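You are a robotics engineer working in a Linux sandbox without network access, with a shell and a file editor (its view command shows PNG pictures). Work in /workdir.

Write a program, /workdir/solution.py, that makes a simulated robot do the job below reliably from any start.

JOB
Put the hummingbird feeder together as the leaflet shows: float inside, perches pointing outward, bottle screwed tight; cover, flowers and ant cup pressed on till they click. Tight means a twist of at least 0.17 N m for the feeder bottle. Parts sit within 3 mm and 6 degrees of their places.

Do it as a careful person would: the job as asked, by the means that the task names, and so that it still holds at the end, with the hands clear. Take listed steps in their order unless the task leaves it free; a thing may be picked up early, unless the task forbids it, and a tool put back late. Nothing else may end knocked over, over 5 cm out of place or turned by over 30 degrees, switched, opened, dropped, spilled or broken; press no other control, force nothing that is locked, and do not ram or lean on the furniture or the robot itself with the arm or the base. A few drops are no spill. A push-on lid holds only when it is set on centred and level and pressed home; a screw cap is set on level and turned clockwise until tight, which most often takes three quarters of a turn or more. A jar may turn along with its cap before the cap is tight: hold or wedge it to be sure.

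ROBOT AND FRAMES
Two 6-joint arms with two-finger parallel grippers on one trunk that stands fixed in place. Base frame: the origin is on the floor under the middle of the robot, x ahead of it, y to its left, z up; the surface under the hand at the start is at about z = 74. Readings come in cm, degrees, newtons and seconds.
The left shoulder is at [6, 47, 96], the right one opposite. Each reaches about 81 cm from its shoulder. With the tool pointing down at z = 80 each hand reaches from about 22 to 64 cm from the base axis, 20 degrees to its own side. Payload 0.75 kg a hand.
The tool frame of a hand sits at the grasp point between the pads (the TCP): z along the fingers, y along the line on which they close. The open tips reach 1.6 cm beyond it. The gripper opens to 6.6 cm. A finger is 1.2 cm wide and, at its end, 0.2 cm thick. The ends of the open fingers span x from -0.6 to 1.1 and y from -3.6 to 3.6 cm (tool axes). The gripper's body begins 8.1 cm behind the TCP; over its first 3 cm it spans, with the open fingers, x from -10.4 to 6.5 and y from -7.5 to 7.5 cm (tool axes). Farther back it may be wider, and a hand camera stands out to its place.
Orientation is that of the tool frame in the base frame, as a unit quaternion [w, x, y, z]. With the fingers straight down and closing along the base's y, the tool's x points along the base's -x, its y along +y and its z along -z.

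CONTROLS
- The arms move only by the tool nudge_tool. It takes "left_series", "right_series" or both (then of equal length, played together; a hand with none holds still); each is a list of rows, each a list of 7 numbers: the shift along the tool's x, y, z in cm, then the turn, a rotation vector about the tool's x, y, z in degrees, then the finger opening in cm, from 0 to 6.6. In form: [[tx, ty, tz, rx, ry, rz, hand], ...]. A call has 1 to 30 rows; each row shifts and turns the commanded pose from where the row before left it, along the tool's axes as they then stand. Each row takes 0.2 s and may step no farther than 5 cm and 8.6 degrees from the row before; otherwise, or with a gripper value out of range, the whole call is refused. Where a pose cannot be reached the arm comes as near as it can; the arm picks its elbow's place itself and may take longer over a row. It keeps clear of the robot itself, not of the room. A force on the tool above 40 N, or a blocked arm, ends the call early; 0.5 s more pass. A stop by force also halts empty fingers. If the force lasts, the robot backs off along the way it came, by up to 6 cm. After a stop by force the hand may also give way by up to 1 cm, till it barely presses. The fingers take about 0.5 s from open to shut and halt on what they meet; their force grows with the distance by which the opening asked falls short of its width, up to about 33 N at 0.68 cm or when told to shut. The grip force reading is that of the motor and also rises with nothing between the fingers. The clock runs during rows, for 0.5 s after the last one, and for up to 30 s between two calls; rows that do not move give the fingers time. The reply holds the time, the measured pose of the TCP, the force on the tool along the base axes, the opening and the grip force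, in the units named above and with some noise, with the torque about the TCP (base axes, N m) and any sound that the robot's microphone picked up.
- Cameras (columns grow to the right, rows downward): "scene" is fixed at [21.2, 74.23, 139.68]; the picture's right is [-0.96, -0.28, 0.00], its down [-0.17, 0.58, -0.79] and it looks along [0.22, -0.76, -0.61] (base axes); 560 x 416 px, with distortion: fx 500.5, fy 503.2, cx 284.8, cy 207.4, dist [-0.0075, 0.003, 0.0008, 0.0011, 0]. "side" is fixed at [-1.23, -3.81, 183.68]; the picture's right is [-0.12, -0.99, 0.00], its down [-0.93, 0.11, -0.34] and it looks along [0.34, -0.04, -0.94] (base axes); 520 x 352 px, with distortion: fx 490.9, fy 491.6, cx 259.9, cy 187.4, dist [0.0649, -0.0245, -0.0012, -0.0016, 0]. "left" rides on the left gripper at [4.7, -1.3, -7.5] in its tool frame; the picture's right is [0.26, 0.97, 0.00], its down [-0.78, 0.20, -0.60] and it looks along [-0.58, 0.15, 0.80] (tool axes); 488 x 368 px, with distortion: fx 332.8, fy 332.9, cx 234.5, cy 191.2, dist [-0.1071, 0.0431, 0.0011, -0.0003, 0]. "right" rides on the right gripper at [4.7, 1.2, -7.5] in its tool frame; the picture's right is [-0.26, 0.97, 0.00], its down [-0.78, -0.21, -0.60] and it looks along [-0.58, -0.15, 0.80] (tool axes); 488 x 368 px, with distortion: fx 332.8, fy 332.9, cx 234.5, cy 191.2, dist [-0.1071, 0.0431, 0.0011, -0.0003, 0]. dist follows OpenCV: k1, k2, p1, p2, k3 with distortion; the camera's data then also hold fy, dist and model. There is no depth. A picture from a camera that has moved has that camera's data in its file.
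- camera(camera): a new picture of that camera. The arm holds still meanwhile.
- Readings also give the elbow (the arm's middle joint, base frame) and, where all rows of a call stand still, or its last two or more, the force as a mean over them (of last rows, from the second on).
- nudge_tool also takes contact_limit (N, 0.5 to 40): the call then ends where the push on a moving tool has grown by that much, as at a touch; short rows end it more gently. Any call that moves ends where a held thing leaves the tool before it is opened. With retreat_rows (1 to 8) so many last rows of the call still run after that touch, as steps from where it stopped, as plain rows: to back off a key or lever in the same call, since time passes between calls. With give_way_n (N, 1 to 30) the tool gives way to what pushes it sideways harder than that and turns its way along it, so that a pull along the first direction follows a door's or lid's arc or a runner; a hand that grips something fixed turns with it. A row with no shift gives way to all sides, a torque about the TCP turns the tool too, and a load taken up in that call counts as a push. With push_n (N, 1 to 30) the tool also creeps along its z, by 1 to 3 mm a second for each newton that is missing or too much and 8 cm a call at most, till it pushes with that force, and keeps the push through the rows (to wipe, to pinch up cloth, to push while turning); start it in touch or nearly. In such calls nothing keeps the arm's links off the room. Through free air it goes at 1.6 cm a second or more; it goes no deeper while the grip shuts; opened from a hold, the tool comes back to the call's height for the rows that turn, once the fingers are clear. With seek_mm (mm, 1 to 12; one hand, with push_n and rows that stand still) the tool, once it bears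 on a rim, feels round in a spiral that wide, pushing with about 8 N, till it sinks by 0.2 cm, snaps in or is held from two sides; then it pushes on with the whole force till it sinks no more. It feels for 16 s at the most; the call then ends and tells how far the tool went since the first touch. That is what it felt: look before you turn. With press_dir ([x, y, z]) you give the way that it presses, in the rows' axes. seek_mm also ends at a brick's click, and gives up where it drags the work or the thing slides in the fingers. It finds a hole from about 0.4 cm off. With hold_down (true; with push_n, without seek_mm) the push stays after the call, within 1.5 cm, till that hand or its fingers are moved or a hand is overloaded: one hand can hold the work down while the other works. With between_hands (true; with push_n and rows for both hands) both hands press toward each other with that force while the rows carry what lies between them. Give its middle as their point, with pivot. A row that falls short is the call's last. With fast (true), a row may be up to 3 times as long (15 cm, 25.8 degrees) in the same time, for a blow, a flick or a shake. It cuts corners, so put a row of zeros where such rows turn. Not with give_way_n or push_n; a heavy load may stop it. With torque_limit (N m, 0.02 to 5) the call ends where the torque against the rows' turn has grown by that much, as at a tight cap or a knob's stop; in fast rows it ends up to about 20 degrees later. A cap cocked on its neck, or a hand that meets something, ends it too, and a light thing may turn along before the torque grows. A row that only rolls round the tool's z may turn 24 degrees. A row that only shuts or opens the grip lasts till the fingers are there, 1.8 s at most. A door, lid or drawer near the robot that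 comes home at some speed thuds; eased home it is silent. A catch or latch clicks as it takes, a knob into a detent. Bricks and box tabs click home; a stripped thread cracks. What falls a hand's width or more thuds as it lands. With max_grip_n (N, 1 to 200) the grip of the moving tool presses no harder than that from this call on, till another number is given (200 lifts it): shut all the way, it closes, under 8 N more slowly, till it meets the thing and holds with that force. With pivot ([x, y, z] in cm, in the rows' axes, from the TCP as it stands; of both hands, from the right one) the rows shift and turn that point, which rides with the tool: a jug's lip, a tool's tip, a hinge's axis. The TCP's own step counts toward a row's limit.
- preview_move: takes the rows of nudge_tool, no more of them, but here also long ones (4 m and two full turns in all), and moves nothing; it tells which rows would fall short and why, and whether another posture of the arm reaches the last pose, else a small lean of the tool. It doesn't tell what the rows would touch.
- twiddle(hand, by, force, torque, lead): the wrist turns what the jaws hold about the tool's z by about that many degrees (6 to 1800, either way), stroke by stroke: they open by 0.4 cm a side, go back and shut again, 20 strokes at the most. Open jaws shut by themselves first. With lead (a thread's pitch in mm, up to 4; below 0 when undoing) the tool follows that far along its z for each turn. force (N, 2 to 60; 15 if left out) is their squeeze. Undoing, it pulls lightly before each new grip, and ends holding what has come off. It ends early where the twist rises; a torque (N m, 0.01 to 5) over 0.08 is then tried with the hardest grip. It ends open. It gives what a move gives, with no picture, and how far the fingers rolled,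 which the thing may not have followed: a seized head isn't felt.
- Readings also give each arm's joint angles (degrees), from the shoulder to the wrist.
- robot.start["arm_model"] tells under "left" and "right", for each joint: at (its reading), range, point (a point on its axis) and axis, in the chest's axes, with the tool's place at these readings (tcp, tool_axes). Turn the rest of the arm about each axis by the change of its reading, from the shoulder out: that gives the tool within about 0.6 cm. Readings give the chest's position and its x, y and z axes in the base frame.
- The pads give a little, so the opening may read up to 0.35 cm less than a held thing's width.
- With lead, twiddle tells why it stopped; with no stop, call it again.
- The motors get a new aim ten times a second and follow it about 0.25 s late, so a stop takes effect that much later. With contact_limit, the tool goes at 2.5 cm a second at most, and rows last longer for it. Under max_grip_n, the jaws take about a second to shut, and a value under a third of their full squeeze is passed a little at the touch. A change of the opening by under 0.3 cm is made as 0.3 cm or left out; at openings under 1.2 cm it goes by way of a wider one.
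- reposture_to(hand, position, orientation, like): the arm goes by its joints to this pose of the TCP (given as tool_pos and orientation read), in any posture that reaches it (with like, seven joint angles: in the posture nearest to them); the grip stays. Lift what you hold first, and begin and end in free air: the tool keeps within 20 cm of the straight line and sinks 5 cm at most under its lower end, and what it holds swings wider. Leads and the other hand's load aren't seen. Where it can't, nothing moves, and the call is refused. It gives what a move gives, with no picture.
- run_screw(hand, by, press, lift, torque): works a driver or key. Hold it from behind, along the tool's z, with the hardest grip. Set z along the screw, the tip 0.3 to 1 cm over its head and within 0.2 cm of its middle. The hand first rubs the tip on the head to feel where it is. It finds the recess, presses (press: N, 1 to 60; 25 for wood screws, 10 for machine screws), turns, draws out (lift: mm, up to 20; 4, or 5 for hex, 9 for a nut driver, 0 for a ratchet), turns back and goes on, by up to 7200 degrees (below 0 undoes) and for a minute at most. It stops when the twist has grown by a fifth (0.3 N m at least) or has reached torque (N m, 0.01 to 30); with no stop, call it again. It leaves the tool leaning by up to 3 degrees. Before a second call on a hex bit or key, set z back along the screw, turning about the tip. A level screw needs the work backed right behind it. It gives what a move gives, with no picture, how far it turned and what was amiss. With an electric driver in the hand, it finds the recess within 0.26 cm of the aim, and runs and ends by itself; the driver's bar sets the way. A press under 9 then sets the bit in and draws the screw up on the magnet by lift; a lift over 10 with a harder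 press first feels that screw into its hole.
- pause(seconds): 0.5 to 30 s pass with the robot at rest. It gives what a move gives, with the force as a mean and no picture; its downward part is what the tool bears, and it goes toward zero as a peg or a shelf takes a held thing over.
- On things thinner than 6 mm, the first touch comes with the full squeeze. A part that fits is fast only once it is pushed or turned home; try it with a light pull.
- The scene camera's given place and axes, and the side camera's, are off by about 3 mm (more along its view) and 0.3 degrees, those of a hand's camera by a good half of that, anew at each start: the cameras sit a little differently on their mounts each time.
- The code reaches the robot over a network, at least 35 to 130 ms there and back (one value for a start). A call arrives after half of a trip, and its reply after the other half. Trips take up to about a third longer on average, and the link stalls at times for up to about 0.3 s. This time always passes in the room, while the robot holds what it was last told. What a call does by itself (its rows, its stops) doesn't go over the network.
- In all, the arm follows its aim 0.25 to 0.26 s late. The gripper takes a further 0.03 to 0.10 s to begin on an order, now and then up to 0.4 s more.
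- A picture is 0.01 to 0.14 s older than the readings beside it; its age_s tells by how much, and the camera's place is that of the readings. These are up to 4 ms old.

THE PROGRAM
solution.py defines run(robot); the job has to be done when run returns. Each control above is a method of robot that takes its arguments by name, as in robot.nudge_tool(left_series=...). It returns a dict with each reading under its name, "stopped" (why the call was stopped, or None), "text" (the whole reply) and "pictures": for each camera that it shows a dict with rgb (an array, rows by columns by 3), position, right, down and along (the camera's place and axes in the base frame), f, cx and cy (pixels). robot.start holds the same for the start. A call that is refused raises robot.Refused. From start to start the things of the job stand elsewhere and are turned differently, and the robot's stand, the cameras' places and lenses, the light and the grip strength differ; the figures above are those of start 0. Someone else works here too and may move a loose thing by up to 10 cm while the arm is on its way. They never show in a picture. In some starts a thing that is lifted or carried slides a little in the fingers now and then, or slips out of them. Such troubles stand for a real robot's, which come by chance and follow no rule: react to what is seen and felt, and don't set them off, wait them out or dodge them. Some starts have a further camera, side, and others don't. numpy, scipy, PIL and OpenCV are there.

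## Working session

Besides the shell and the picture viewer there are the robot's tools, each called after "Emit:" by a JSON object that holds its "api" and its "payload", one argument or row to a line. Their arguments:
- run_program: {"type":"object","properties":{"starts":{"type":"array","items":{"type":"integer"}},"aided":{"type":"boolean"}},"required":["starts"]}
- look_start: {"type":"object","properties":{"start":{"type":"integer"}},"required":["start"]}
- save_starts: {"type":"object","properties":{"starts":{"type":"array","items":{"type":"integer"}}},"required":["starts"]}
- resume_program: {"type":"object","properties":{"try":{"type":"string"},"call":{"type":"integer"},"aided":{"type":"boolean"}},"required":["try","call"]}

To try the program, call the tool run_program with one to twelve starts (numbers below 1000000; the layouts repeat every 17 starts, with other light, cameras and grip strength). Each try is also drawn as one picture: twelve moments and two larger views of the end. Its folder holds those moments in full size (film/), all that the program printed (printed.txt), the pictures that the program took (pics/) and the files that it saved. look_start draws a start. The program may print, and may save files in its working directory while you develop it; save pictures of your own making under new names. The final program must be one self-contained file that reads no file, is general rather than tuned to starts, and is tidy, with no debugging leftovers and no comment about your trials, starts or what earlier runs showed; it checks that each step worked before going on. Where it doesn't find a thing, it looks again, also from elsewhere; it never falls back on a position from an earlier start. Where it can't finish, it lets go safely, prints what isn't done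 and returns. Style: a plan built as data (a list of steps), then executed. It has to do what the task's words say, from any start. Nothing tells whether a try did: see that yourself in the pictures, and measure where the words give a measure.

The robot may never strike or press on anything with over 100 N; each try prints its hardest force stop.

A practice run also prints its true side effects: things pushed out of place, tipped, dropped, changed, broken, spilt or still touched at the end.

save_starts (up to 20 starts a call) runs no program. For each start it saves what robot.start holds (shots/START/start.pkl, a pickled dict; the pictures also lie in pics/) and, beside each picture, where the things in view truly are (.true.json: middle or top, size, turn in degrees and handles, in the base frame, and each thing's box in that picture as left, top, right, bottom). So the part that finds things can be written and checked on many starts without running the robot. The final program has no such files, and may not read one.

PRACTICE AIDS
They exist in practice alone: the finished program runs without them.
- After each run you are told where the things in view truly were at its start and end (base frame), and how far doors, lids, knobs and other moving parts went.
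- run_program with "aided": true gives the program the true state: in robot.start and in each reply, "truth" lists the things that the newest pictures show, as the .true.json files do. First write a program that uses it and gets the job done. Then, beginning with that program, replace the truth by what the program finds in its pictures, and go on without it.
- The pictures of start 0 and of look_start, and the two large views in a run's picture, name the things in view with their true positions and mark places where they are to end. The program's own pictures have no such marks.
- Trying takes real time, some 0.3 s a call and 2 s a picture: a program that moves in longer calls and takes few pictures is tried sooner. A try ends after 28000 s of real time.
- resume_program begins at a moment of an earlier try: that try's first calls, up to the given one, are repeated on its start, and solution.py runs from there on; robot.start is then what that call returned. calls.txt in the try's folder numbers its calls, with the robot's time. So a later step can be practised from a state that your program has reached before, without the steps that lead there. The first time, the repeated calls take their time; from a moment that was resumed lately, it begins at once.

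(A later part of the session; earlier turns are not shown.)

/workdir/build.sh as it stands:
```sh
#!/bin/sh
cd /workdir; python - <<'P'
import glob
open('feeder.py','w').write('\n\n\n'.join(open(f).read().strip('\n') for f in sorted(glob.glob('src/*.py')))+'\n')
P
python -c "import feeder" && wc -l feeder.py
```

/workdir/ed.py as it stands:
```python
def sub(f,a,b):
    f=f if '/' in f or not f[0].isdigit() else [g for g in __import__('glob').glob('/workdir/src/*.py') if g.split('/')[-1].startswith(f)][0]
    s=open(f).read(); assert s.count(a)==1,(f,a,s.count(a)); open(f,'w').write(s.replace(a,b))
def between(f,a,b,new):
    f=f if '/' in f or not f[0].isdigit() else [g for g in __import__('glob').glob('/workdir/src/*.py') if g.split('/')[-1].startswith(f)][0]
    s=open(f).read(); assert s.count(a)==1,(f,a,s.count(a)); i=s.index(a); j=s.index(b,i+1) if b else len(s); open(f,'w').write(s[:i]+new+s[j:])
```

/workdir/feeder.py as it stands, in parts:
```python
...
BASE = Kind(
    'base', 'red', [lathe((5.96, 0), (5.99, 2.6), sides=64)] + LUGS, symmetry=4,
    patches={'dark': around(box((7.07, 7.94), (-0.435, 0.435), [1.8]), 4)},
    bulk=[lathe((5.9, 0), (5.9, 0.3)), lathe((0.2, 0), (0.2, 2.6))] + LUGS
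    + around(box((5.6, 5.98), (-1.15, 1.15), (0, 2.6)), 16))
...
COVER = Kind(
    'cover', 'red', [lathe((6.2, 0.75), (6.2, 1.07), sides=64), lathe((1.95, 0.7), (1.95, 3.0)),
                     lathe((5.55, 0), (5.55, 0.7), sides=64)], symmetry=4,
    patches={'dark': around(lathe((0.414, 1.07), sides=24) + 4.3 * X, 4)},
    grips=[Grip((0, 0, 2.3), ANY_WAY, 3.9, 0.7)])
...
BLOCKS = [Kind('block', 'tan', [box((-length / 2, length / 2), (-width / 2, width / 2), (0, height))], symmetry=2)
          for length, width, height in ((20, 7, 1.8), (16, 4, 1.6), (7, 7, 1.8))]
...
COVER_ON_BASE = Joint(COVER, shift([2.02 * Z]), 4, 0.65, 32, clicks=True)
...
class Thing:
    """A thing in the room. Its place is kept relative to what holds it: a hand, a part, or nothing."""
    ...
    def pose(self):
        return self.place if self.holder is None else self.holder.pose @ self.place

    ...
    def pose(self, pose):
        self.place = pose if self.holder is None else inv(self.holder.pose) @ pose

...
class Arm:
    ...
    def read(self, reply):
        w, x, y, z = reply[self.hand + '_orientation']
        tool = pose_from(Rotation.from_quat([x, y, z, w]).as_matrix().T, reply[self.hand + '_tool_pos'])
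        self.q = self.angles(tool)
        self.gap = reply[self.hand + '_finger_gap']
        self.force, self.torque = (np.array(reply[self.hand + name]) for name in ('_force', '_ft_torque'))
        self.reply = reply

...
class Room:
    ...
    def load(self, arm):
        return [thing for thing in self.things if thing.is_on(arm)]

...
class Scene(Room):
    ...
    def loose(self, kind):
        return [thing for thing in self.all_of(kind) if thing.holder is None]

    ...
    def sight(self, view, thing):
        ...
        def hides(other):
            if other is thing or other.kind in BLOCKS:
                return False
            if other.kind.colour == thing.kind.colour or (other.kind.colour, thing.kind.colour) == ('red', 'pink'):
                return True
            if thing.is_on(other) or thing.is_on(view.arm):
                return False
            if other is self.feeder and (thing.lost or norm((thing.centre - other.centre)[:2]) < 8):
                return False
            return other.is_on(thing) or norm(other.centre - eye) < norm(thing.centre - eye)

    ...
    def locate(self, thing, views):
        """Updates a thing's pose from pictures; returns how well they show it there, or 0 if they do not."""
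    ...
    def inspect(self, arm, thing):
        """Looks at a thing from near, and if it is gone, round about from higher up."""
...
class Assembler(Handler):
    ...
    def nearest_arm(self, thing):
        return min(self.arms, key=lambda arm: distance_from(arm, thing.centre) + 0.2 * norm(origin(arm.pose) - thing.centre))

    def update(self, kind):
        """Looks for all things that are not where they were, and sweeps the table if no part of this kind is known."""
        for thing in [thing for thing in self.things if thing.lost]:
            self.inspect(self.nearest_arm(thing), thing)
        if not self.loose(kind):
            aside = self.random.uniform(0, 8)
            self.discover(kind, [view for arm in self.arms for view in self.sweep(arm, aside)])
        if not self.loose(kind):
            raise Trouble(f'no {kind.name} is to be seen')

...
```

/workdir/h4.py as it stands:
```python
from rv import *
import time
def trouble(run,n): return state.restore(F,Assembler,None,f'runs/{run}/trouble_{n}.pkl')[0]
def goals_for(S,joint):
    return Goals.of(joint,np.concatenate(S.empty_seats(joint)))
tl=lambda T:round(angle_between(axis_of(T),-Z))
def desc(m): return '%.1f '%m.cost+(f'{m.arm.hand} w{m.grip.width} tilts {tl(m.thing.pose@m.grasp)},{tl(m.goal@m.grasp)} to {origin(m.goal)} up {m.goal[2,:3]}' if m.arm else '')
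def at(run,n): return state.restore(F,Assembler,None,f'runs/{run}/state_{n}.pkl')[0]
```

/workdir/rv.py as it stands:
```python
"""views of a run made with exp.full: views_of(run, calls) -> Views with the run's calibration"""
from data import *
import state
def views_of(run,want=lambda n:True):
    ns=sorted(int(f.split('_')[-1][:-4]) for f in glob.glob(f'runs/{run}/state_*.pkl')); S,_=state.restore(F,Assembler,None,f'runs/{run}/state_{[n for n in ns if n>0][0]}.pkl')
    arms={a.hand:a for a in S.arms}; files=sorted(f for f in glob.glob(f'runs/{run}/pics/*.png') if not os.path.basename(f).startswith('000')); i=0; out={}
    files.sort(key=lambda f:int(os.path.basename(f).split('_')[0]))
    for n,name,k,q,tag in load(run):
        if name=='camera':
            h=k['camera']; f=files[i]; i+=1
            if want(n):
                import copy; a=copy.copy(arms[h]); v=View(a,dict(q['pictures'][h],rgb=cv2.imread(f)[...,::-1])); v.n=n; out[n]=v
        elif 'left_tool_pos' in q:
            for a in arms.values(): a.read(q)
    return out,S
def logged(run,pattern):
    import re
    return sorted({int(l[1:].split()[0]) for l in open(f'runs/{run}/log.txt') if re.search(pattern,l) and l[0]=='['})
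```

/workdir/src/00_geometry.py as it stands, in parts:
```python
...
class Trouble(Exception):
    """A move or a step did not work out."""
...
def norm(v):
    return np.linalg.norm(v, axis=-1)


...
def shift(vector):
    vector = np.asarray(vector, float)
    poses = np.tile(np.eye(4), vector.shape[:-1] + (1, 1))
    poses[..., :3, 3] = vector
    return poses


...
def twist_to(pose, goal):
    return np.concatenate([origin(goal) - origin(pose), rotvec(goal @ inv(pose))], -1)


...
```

```bash
cd /workdir && python - <<'E'
from ed import *
sub('60','''            if other is thing or other.kind in BLOCKS:
                return False
''','''            below = other is self.feeder and thing.holder is None and norm((thing.centre - other.centre)[:2]) < 8
            if other is thing or other.kind in BLOCKS or below and thing.kind is COVER:
                return False
''')
sub('60','''            if other is self.feeder and (thing.lost or norm((thing.centre - other.centre)[:2]) < 8):
''','''            if below or other is self.feeder and thing.lost:
''')
sub('90','''        if not self.loose(kind):
            raise Trouble(f'no {kind.name} is to be seen')
''','''        if not self.loose(kind) and kind is COVER:
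            self.things.append(Thing(COVER, self.feeder.pose @ COVER_ON_BASE.seats[0]))
            self.inspect(self.nearest_arm(self.feeder), self.things[-1])
        if not self.loose(kind):
            raise Trouble(f'no {kind.name} is to be seen')
''')
sub('90','''        """Looks for all things that are not where they were, and sweeps the table if no part of this kind is known."""
''','''        """Looks for all things that are not where they were, and sweeps the table if no part of this kind is known.

        A cover that is not on the table is sought on the base, from which its colour does not set it off.
        """
''')
E
./build.sh; cat > k17.py <<'E'
"""cover on the base, thought to be up to 3 cm off; and an open base, where no cover should be seen"""
from h4 import *
import re
rng=np.random.default_rng(0)
for d in sorted(glob.glob('runs/038_start1[45]*')):
    run=d[5:]; steps={int(m.group(2)):int(m.group(1)) for m in re.finditer(r'\[(\d+) [^\]]*\] STEP (\d+)',open(f'runs/{run}/log.txt').read())}
    cams=[c[0] for c in load(run) if c[1]=='camera']; on=[n for n in cams if n<=steps[3]][-1]; off=[n for n in cams if n<=steps[1]][-2:]
    V,_=views_of(run,lambda n:n==on or n in off); out=[]
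    for views,S in (([V[on]],at(run,steps[3])),([V[on],V[on]],at(run,steps[3])),([V[n] for n in off],at(run,steps[1]))):
        true=S.feeder.pose@COVER_ON_BASE.seats[0]; S.feeder.kind=BASE; S.things=[t for t in S.things if t.kind is not COVER]
        c=Thing(COVER,shift(np.r_[rng.uniform(-2,2,2),0])@true); S.things.append(c); s=S.locate(c,views); out.append('%.2f %s'%(s,twist_to(true,c.pose)[:5].round(1)))
    print(run,*out,sep=' | ')
E
python k17.py
```

```text
2184 feeder.py
038_start148 | 0.85 [-0.   0.   0.1 -0.   0.2] | 0.85 [-0.   0.   0.1  0.   0.3] | 0.69 [ 0.1  0.  -1.4 -4.1 -5.9]
038_start153 | 0.86 [-0.  -0.   0.  -0.2 -0.1] | 0.86 [-0.  -0.   0.  -0.1 -0.1] | 0.62 [ 0.6 -0.  -1.7  4.2 -9.6]
038_start154 | 0.00 [ 1.4 -1.9  0.  -0.   0. ] | 0.87 [-0.  -0.   0.   0.2 -0. ] | 0.65 [-0.1  0.1 -0.8 -4.  -2. ]
038_start155 | 0.80 [-0.   0.   0.   0.1  0.2] | 0.80 [-0.   0.   0.   0.1  0.2] | 0.68 [ 0.2 -0.1 -1.6 -3.4 -8.9]
038_start156 | 0.75 [-0.   0.   0.1  0.5 -0.2] | 0.75 [-0.   0.   0.1  0.5 -0.2] | 0.68 [ 0.1  0.1 -1.  -4.7  0.6]
038_start157 | 0.81 [-0.   0.   0.   0.1  0.3] | 0.81 [-0.   0.   0.1  0.1  0.4] | 0.67 [ 0.2  0.1 -1.5 -2.9 -5.9]
038_start158 | 0.79 [-0.   0.   0.   0.2  0.2] | 0.80 [-0.   0.   0.   0.2  0.2] | 0.68 [ 0.3  0.  -1.5  1.1 -8.5]
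038_start159 | 0.81 [-0.   0.   0.1  0.1  0.1] | 0.81 [-0.   0.   0.   0.1  0.1] | 0.68 [-0.2 -0.  -1.6 -0.2  8.8]
```

```bash
cd /workdir && ls && cat build.sh && wc -l src/*.py feeder.py && cat solution.py && cat exp.py | head -80
```

```text
__pycache__
a.txt
b.txt
build.sh
c1.py
cal1.py
cal2.py
cal_004_start13.pkl
cl.py
cov.py
data.py
dev.py
drop.py
dry.py
e1.py
e2.py
e3.py
e4.py
ed.py
ex.py
exp.py
fake.py
feeder.py
fr1.py
fr2.py
fr3.py
g1.py
g2.py
g3.py
geo.py
h1.py
h2.py
h3.py
h4.py
j1.py
j10.py
j11.py
j12.py
j13.py
j14.py
j15.py
j16.py
j17.py
j18.py
j19.py
j2.py
j20.py
j21.py
j3.py
j4.py
j5.py
j6.py
j7.py
j8.py
j9.py
k1.py
k10.py
k11.py
k12.py
k13.py
k14.py
k15.py
k16.py
k17.py
k2.py
k3.py
k4.py
k5.py
k6.py
k7.py
k8.py
k9.py
lg.sh
lib.py
mix.py
mont.py
o1.py
o2.py
o3.py
o4.py
o5.py
o6.py
o7.py
o8.py
olddry.py
ov.py
p1.py
pics
plot.py
q1.py
q2.py
q3.py
q4.py
rp.py
runs
rv.py
scratch
sets.pkl
sh1.py
sh2.py
shots
solution.py
src
st2.py
start0
state.py
stats.py
t1.py
tools_up.py
variant.json
view
vis.py
xl.sh
#!/bin/sh
cd /workdir; python - <<'P'
import glob
open('feeder.py','w').write('\n\n\n'.join(open(f).read().strip('\n') for f in sorted(glob.glob('src/*.py')))+'\n')
P
python -c "import feeder" && wc -l feeder.py
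   145 src/00_geometry.py
   192 src/10_parts.py
   244 src/20_arm.py
   203 src/30_vision.py
   211 src/35_recognition.py
    50 src/40_calibration.py
   148 src/50_room.py
   234 src/60_scene.py
   304 src/70_planner.py
   187 src/80_skills.py
   246 src/90_assembly.py
  2184 feeder.py
  4348 total
import sys; sys.path.insert(0,'/workdir')
from exp import *
def run(robot): full(robot)
"""helpers for experiments on the robot"""
import os; os.environ['OMP_NUM_THREADS']=os.environ['OPENBLAS_NUM_THREADS']='1'
import sys; sys.path.insert(0,'/workdir')
from dev import *
import feeder as F, state, traceback
from feeder import *
def show(v,g=.7): return np.uint8(np.clip(255*(np.maximum(v.image,0)/255)**g,0,255)).copy()
def overlay(im,v,pose,solids,col=(0,255,255)):
    p,n=v.outline(pose,solids)
    for x,y in project(v.lens,p):
        if 0<=y<im.shape[0]-1 and 0<=x<im.shape[1]-1: im[int(round(y)),int(round(x))]=col
def instrument(cls,P):
    """log calls of the main methods; save overlays of each picture with the state after it was used"""
    os.makedirs('ov',exist_ok=True); last=[]
    def draw(S):
        if last:
            v,n=last[0]; im=show(v)
            for t in S.things:
                if t.kind not in BLOCKS and norm(t.centre-origin(v.camera))<45 and apply(inv(v.camera),t.centre)[0,2]>3:
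                    pose=v.arm.tool(v.q)@inv(v.arm.pose)@t.pose if t.is_on(v.arm) else t.pose
                    for sol in [t.kind.solids]+list(t.kind.patches.values()): overlay(im,v,pose,sol,(255,0,255) if t.is_on(v.arm) else (0,255,255))
            cv2.imwrite('ov/%03d.png'%n,im[...,::-1])
    def err(th):
        name={'feeder':'base'}.get(th.kind.name,th.kind.name); ts=[t for t in P.truth or [] if NAMES.get(t['name'])==name]
        if not ts: return ''
        c=apply(th.pose,np.array({'perch':[1.4,0,-.75],'bottle':[0,0,6.35],'ant cup':[0,0,1.9],'base':[0,0,1.3]}.get(name,th.kind.looks.centre)))[0]
        t=min(ts,key=lambda t:norm(c-t['centre'])); return 'ERR %s tilt %.0f/%s'%((c-t['centre']).round(1),angle_between(axis_of(th.pose),Z),t['tilt'])
    def wrap(name):
        f=getattr(cls,name)
        def g(S,*a,**k):
            th=next((x for x in a if isinstance(x,Thing)),None); before=th.pose if th else None
            r=f(S,*a,**k)
            if name=='photograph': last[:]=[(r,P.n)]; draw(S)
            elif name=='search': F.SCORE='score %.2f share %.2f pts %d'%(r.score,r.share,r.points)
            elif name in('next_move','better_site','clearing'):
                m=r; tl=lambda T:round(angle_between(axis_of(T),-Z))
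                P.note('MOVE',name,'%.1f'%m.cost,*((m.thing.kind.name,m.arm.hand,'w',m.grip.width,'tilts',tl(m.thing.pose@m.grasp),tl(m.goal@m.grasp),'from',m.thing.centre,'up',m.thing.pose[2,:3],'to',origin(m.goal),'RELAY' if m.rest is not None else '') if m.arm else ()))
            else:
                P.note(name,th.kind.name,r if name in('locate','sits') else '%.2f/%d'%(r.share,r.points),twist_to(before,th.pose),F.SCORE if name=='locate' else F.LAST if name=='sits' else '',err(th)); draw(S)
            return r
        setattr(cls,name,g)
    for n in ('photograph','locate','measure_held','sits','search','next_move','better_site','clearing'): wrap(n)
    F.SCORE=F.LAST=''; ofit=F.fit
    def fit(*a,**k):
        m=ofit(*a,**k); F.LAST='share %.2f pts %d'%(m.share,m.points); return m
    F.fit=fit
    osink=cls.sink; oaim=Arm.aim_at; trace=[]
    def aim_at(s,aim):
        oaim(s,aim)
        if trace: trace.append('%.2f,%.2f,%.2f/%.0f,%.0f,%.0f'%(*(-s.miss(trace[0])),*s.force))
    Arm.aim_at=aim_at
    def sink(arm,home,joint):
        trace[:]=[home]
        try: r=osink(arm,home,joint); P.note('SINK %.2f snapped %d'%r,' '.join(trace[1:])); return r
        finally: trace.clear()
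    cls.sink=staticmethod(sink); ostroke=cls.stroke
    def stroke(S,arm):
        r=ostroke(S,arm); P.note('STROKE %.0f %.2f z %.2f'%(*r,arm.pose[2,3])); return r
    cls.stroke=stroke; ogrip=Arm.grip
    def grip(s,o):
        ogrip(s,o)
        if o==0: P.note('grip',s.hand,s.gap,s.force,s.reply[s.hand+'_grasp_force'])
    Arm.grip=grip
    osend=Arm.send
    def send(s,rows,**k):
        r=osend(s,rows,**k)
        odd={a:b for a,b in r.items() if not a.startswith(('left_','right_','chest','left joints allow','right joints allow')) and a not in('text','pictures','clock','truth','stops so far') and not a.startswith('stopped in') and b is not None}
        if odd and odd!={'heard':'snap'}: P.note('  send',s.hand,len(rows),{a:(np.round(b,2) if a=='press_dir' else b) for a,b in k.items()},'gap',s.gap,'F',r[s.hand+'_force'],'T',r[s.hand+'_ft_torque'],odd)
        return r
    Arm.send=send
def rel(S,thing):
    """thing in the feeder's frame"""
    T=inv(S.feeder.pose)@thing.pose; return np.r_[origin(T),rotvec(T)]
def checkpoint(S,P,name,extra=None):
    state.save(F,S,f'state_{P.n}.pkl',extra); P.note('CHECKPOINT',name,P.n)

def resumed(cls,P,run,n):
    S,extra=state.restore(F,cls,P,f'/workdir/runs/{run}/state_{n}.pkl'); P.n=n; return S,extra

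def full(robot,resume=None,first=None):
```

```bash
cd /workdir && diff -ru scratch/src_038 src | head -300
```

```text
diff -ru scratch/src_038/00_geometry.py src/00_geometry.py
--- scratch/src_038/00_geometry.py	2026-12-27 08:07:47.459753369 +0000
+++ src/00_geometry.py	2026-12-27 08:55:18.772859176 +0000
@@ -139,7 +139,7 @@
     def distance(self, points):
         """Signed distance of the points; beyond a few cm only a lower bound."""
         distance = np.maximum(points - self.high, self.low - points).max(-1)
-        near = distance < 5
+        near = distance < 7
         heights = points[near] @ FACES.T
         distance[near] = np.min([(heights - support).max(-1) for support in self.support], 0)
         return distance
diff -ru scratch/src_038/35_recognition.py src/35_recognition.py
--- scratch/src_038/35_recognition.py	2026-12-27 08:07:47.459884680 +0000
+++ src/35_recognition.py	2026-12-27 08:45:11.409384836 +0000
@@ -37,10 +37,10 @@
 
 
 def spun_like(kind, pose, before):
-    """Of the poses that look the same, the one most like an earlier one; a round part lies with its y level."""
+    """Of the poses that look the same, the one most like an earlier one or, for a part on its side, like its rests."""
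     spins = pose @ about_z(kind.symmetry or 720)
-    if not kind.symmetry and abs(pose[2, 2]) < 0.8:
-        return spins[spins[:, 2, 0].argmin()]
+    if abs(pose[2, 2]) < 0.8:
+        return spins[(spins[:, 2, :3] @ np.sum(kind.rests, 0)[2, :3]).argmax()]
     return spins[norm(twist_to(spins, before)[:, 3:]).argmin()]
 
 
diff -ru scratch/src_038/50_room.py src/50_room.py
--- scratch/src_038/50_room.py	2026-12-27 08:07:47.459853850 +0000
+++ src/50_room.py	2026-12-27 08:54:26.820093097 +0000
@@ -36,11 +36,11 @@
                           np.minimum(self.room_for(apply(frames[-1], HAND_BODY), obstacles) - 0.6,
                                      self.room_for(forearm, obstacles) - 5))
 
-    def route(self, arm, start, goal):
+    def route(self, arm, start, goal, room=1.3):
         """Postures that lead to the goal: up and toward the shoulder, across as low as is safe, and down again."""
         obstacles, load = self.obstacles(arm), self.load_points(arm)
         ends = np.array([start, goal])
-        margin = min(1.3, *self.clearance(arm, ends, arm.gap, obstacles, load) - 0.15)
+        margin = min(room, *self.clearance(arm, ends, arm.gap, obstacles, load) - 0.15)
         tools = arm.tool(ends)
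         inward = unit((arm.shoulder - origin(tools)) * [1, 1, 0])
 
@@ -58,7 +58,7 @@
         if norm(np.diff(origin(tools), axis=0))[0] < 8 and free(*ends, margin):
             return [goal]
         ways = grid((0, 1.5, 3, 5, 8, 12, 17, 23, 30), (0, 3, 8, 16), (0, 3, 8, 16))
-        for wanted in (1.3, margin):
+        for wanted in (room, margin):
             for rise, out, back in ways[np.argsort(ways @ [1, 0.6, 0.6], kind='stable')]:
                 first, second = via(0, rise, out), via(1, rise, back)
                 if first is not None and second is not None and free(first, second, wanted):
@@ -78,10 +78,10 @@
         return path
 
     def detour(self, arm, goal):
-        """A route that first leaves the tight spots at both its ends, and if need be leads by way of the arm's rest."""
+        """A route that first leaves the tight spots at its ends; if need be by way of the arm's rest, or with less room."""
         out, back = self.way_out(arm, arm.q), self.way_out(arm, goal)[::-1]
-        for stops in ([out[-1], back[0]], [out[-1], arm.rest, back[0]]):
-            legs = [self.route(arm, start, end) for start, end in zip(stops, stops[1:])]
+        for room, stops in itertools.product((1.3, 0.5), ([out[-1], back[0]], [out[-1], arm.rest, back[0]])):
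+            legs = [self.route(arm, start, end, room) for start, end in zip(stops, stops[1:])]
             if all(legs):
                 return out[1:] + sum(legs, []) + back[1:]
         raise Trouble(f'the {arm.hand} arm has no free way')
diff -ru scratch/src_038/60_scene.py src/60_scene.py
--- scratch/src_038/60_scene.py	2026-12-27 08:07:47.459868350 +0000
+++ src/60_scene.py	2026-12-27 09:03:18.280248786 +0000
@@ -47,13 +47,14 @@
         eye = origin(view.camera)
 
         def hides(other):
-            if other is thing or other.kind in BLOCKS:
+            below = other is self.feeder and thing.holder is None and norm((thing.centre - other.centre)[:2]) < 8
+            if other is thing or other.kind in BLOCKS or below and thing.kind is COVER:
                 return False
             if other.kind.colour == thing.kind.colour or (other.kind.colour, thing.kind.colour) == ('red', 'pink'):
                 return True
             if thing.is_on(other) or thing.is_on(view.arm):
                 return False
-            if other is self.feeder and (thing.lost or norm((thing.centre - other.centre)[:2]) < 8):
+            if below or other is self.feeder and thing.lost:
                 return False
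             return other.is_on(thing) or norm(other.centre - eye) < norm(thing.centre - eye)
 
diff -ru scratch/src_038/70_planner.py src/70_planner.py
--- scratch/src_038/70_planner.py	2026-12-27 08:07:47.459898330 +0000
+++ src/70_planner.py	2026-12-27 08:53:14.517631362 +0000
@@ -245,6 +245,11 @@
         self.feeder.pose = home
         return cost
 
+    def hems_in(self, joints):
+        """Whether a part that is still to come lies close by the feeder where no hand gets at it."""
+        near = [part for joint in joints for part in self.loose(joint.kind) if norm(part.centre - self.feeder.centre) < 14]
+        return any(all(np.isinf(self.fetching(arm, part)).all() for arm in self.arms) for part in near)
+
     def better_site(self, joints, later):
         """The carry of the feeder to a place that suits the joints better; its cost is net of that gain.
 
@@ -257,7 +262,8 @@
         spots, cramped = np.vstack([spots, feeder.centre]), np.r_[cramped, 0]
         afterwards = self.site_cost(spots, later)
         cost = self.site_cost(spots, joints) + cramped + np.minimum(afterwards - (afterwards + cramped).min(), 3 * RELAY_COST)
-        cost = cost[:-1] - cost[-1] - (self.hindrance(feeder.pose, joints) if self.feeder_stands_flat() else 500)
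+        staying = self.hindrance(feeder.pose, joints) + 80 * self.hems_in(joints) if self.feeder_stands_flat() else 500
+        cost = cost[:-1] - cost[-1] - staying
         best = Move(np.inf)
         for index in spread_out(spots, cost, 8, 4):
             if cost[index] < min(best.cost - 1, -RELAY_COST):
diff -ru scratch/src_038/90_assembly.py src/90_assembly.py
--- scratch/src_038/90_assembly.py	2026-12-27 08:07:47.459928930 +0000
+++ src/90_assembly.py	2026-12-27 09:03:18.280670827 +0000
@@ -19,12 +19,18 @@
         return min(self.arms, key=lambda arm: distance_from(arm, thing.centre) + 0.2 * norm(origin(arm.pose) - thing.centre))
 
     def update(self, kind):
-        """Looks for all things that are not where they were, and sweeps the table if no part of this kind is known."""
+        """Looks for all things that are not where they were, and sweeps the table if no part of this kind is known.
+
+        A cover that is not on the table is sought on the base, from which its colour does not set it off.
+        """
         for thing in [thing for thing in self.things if thing.lost]:
             self.inspect(self.nearest_arm(thing), thing)
         if not self.loose(kind):
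             aside = self.random.uniform(0, 8)
             self.discover(kind, [view for arm in self.arms for view in self.sweep(arm, aside)])
+        if not self.loose(kind) and kind is COVER:
+            self.things.append(Thing(COVER, self.feeder.pose @ COVER_ON_BASE.seats[0]))
+            self.inspect(self.nearest_arm(self.feeder), self.things[-1])
         if not self.loose(kind):
             raise Trouble(f'no {kind.name} is to be seen')
 
```

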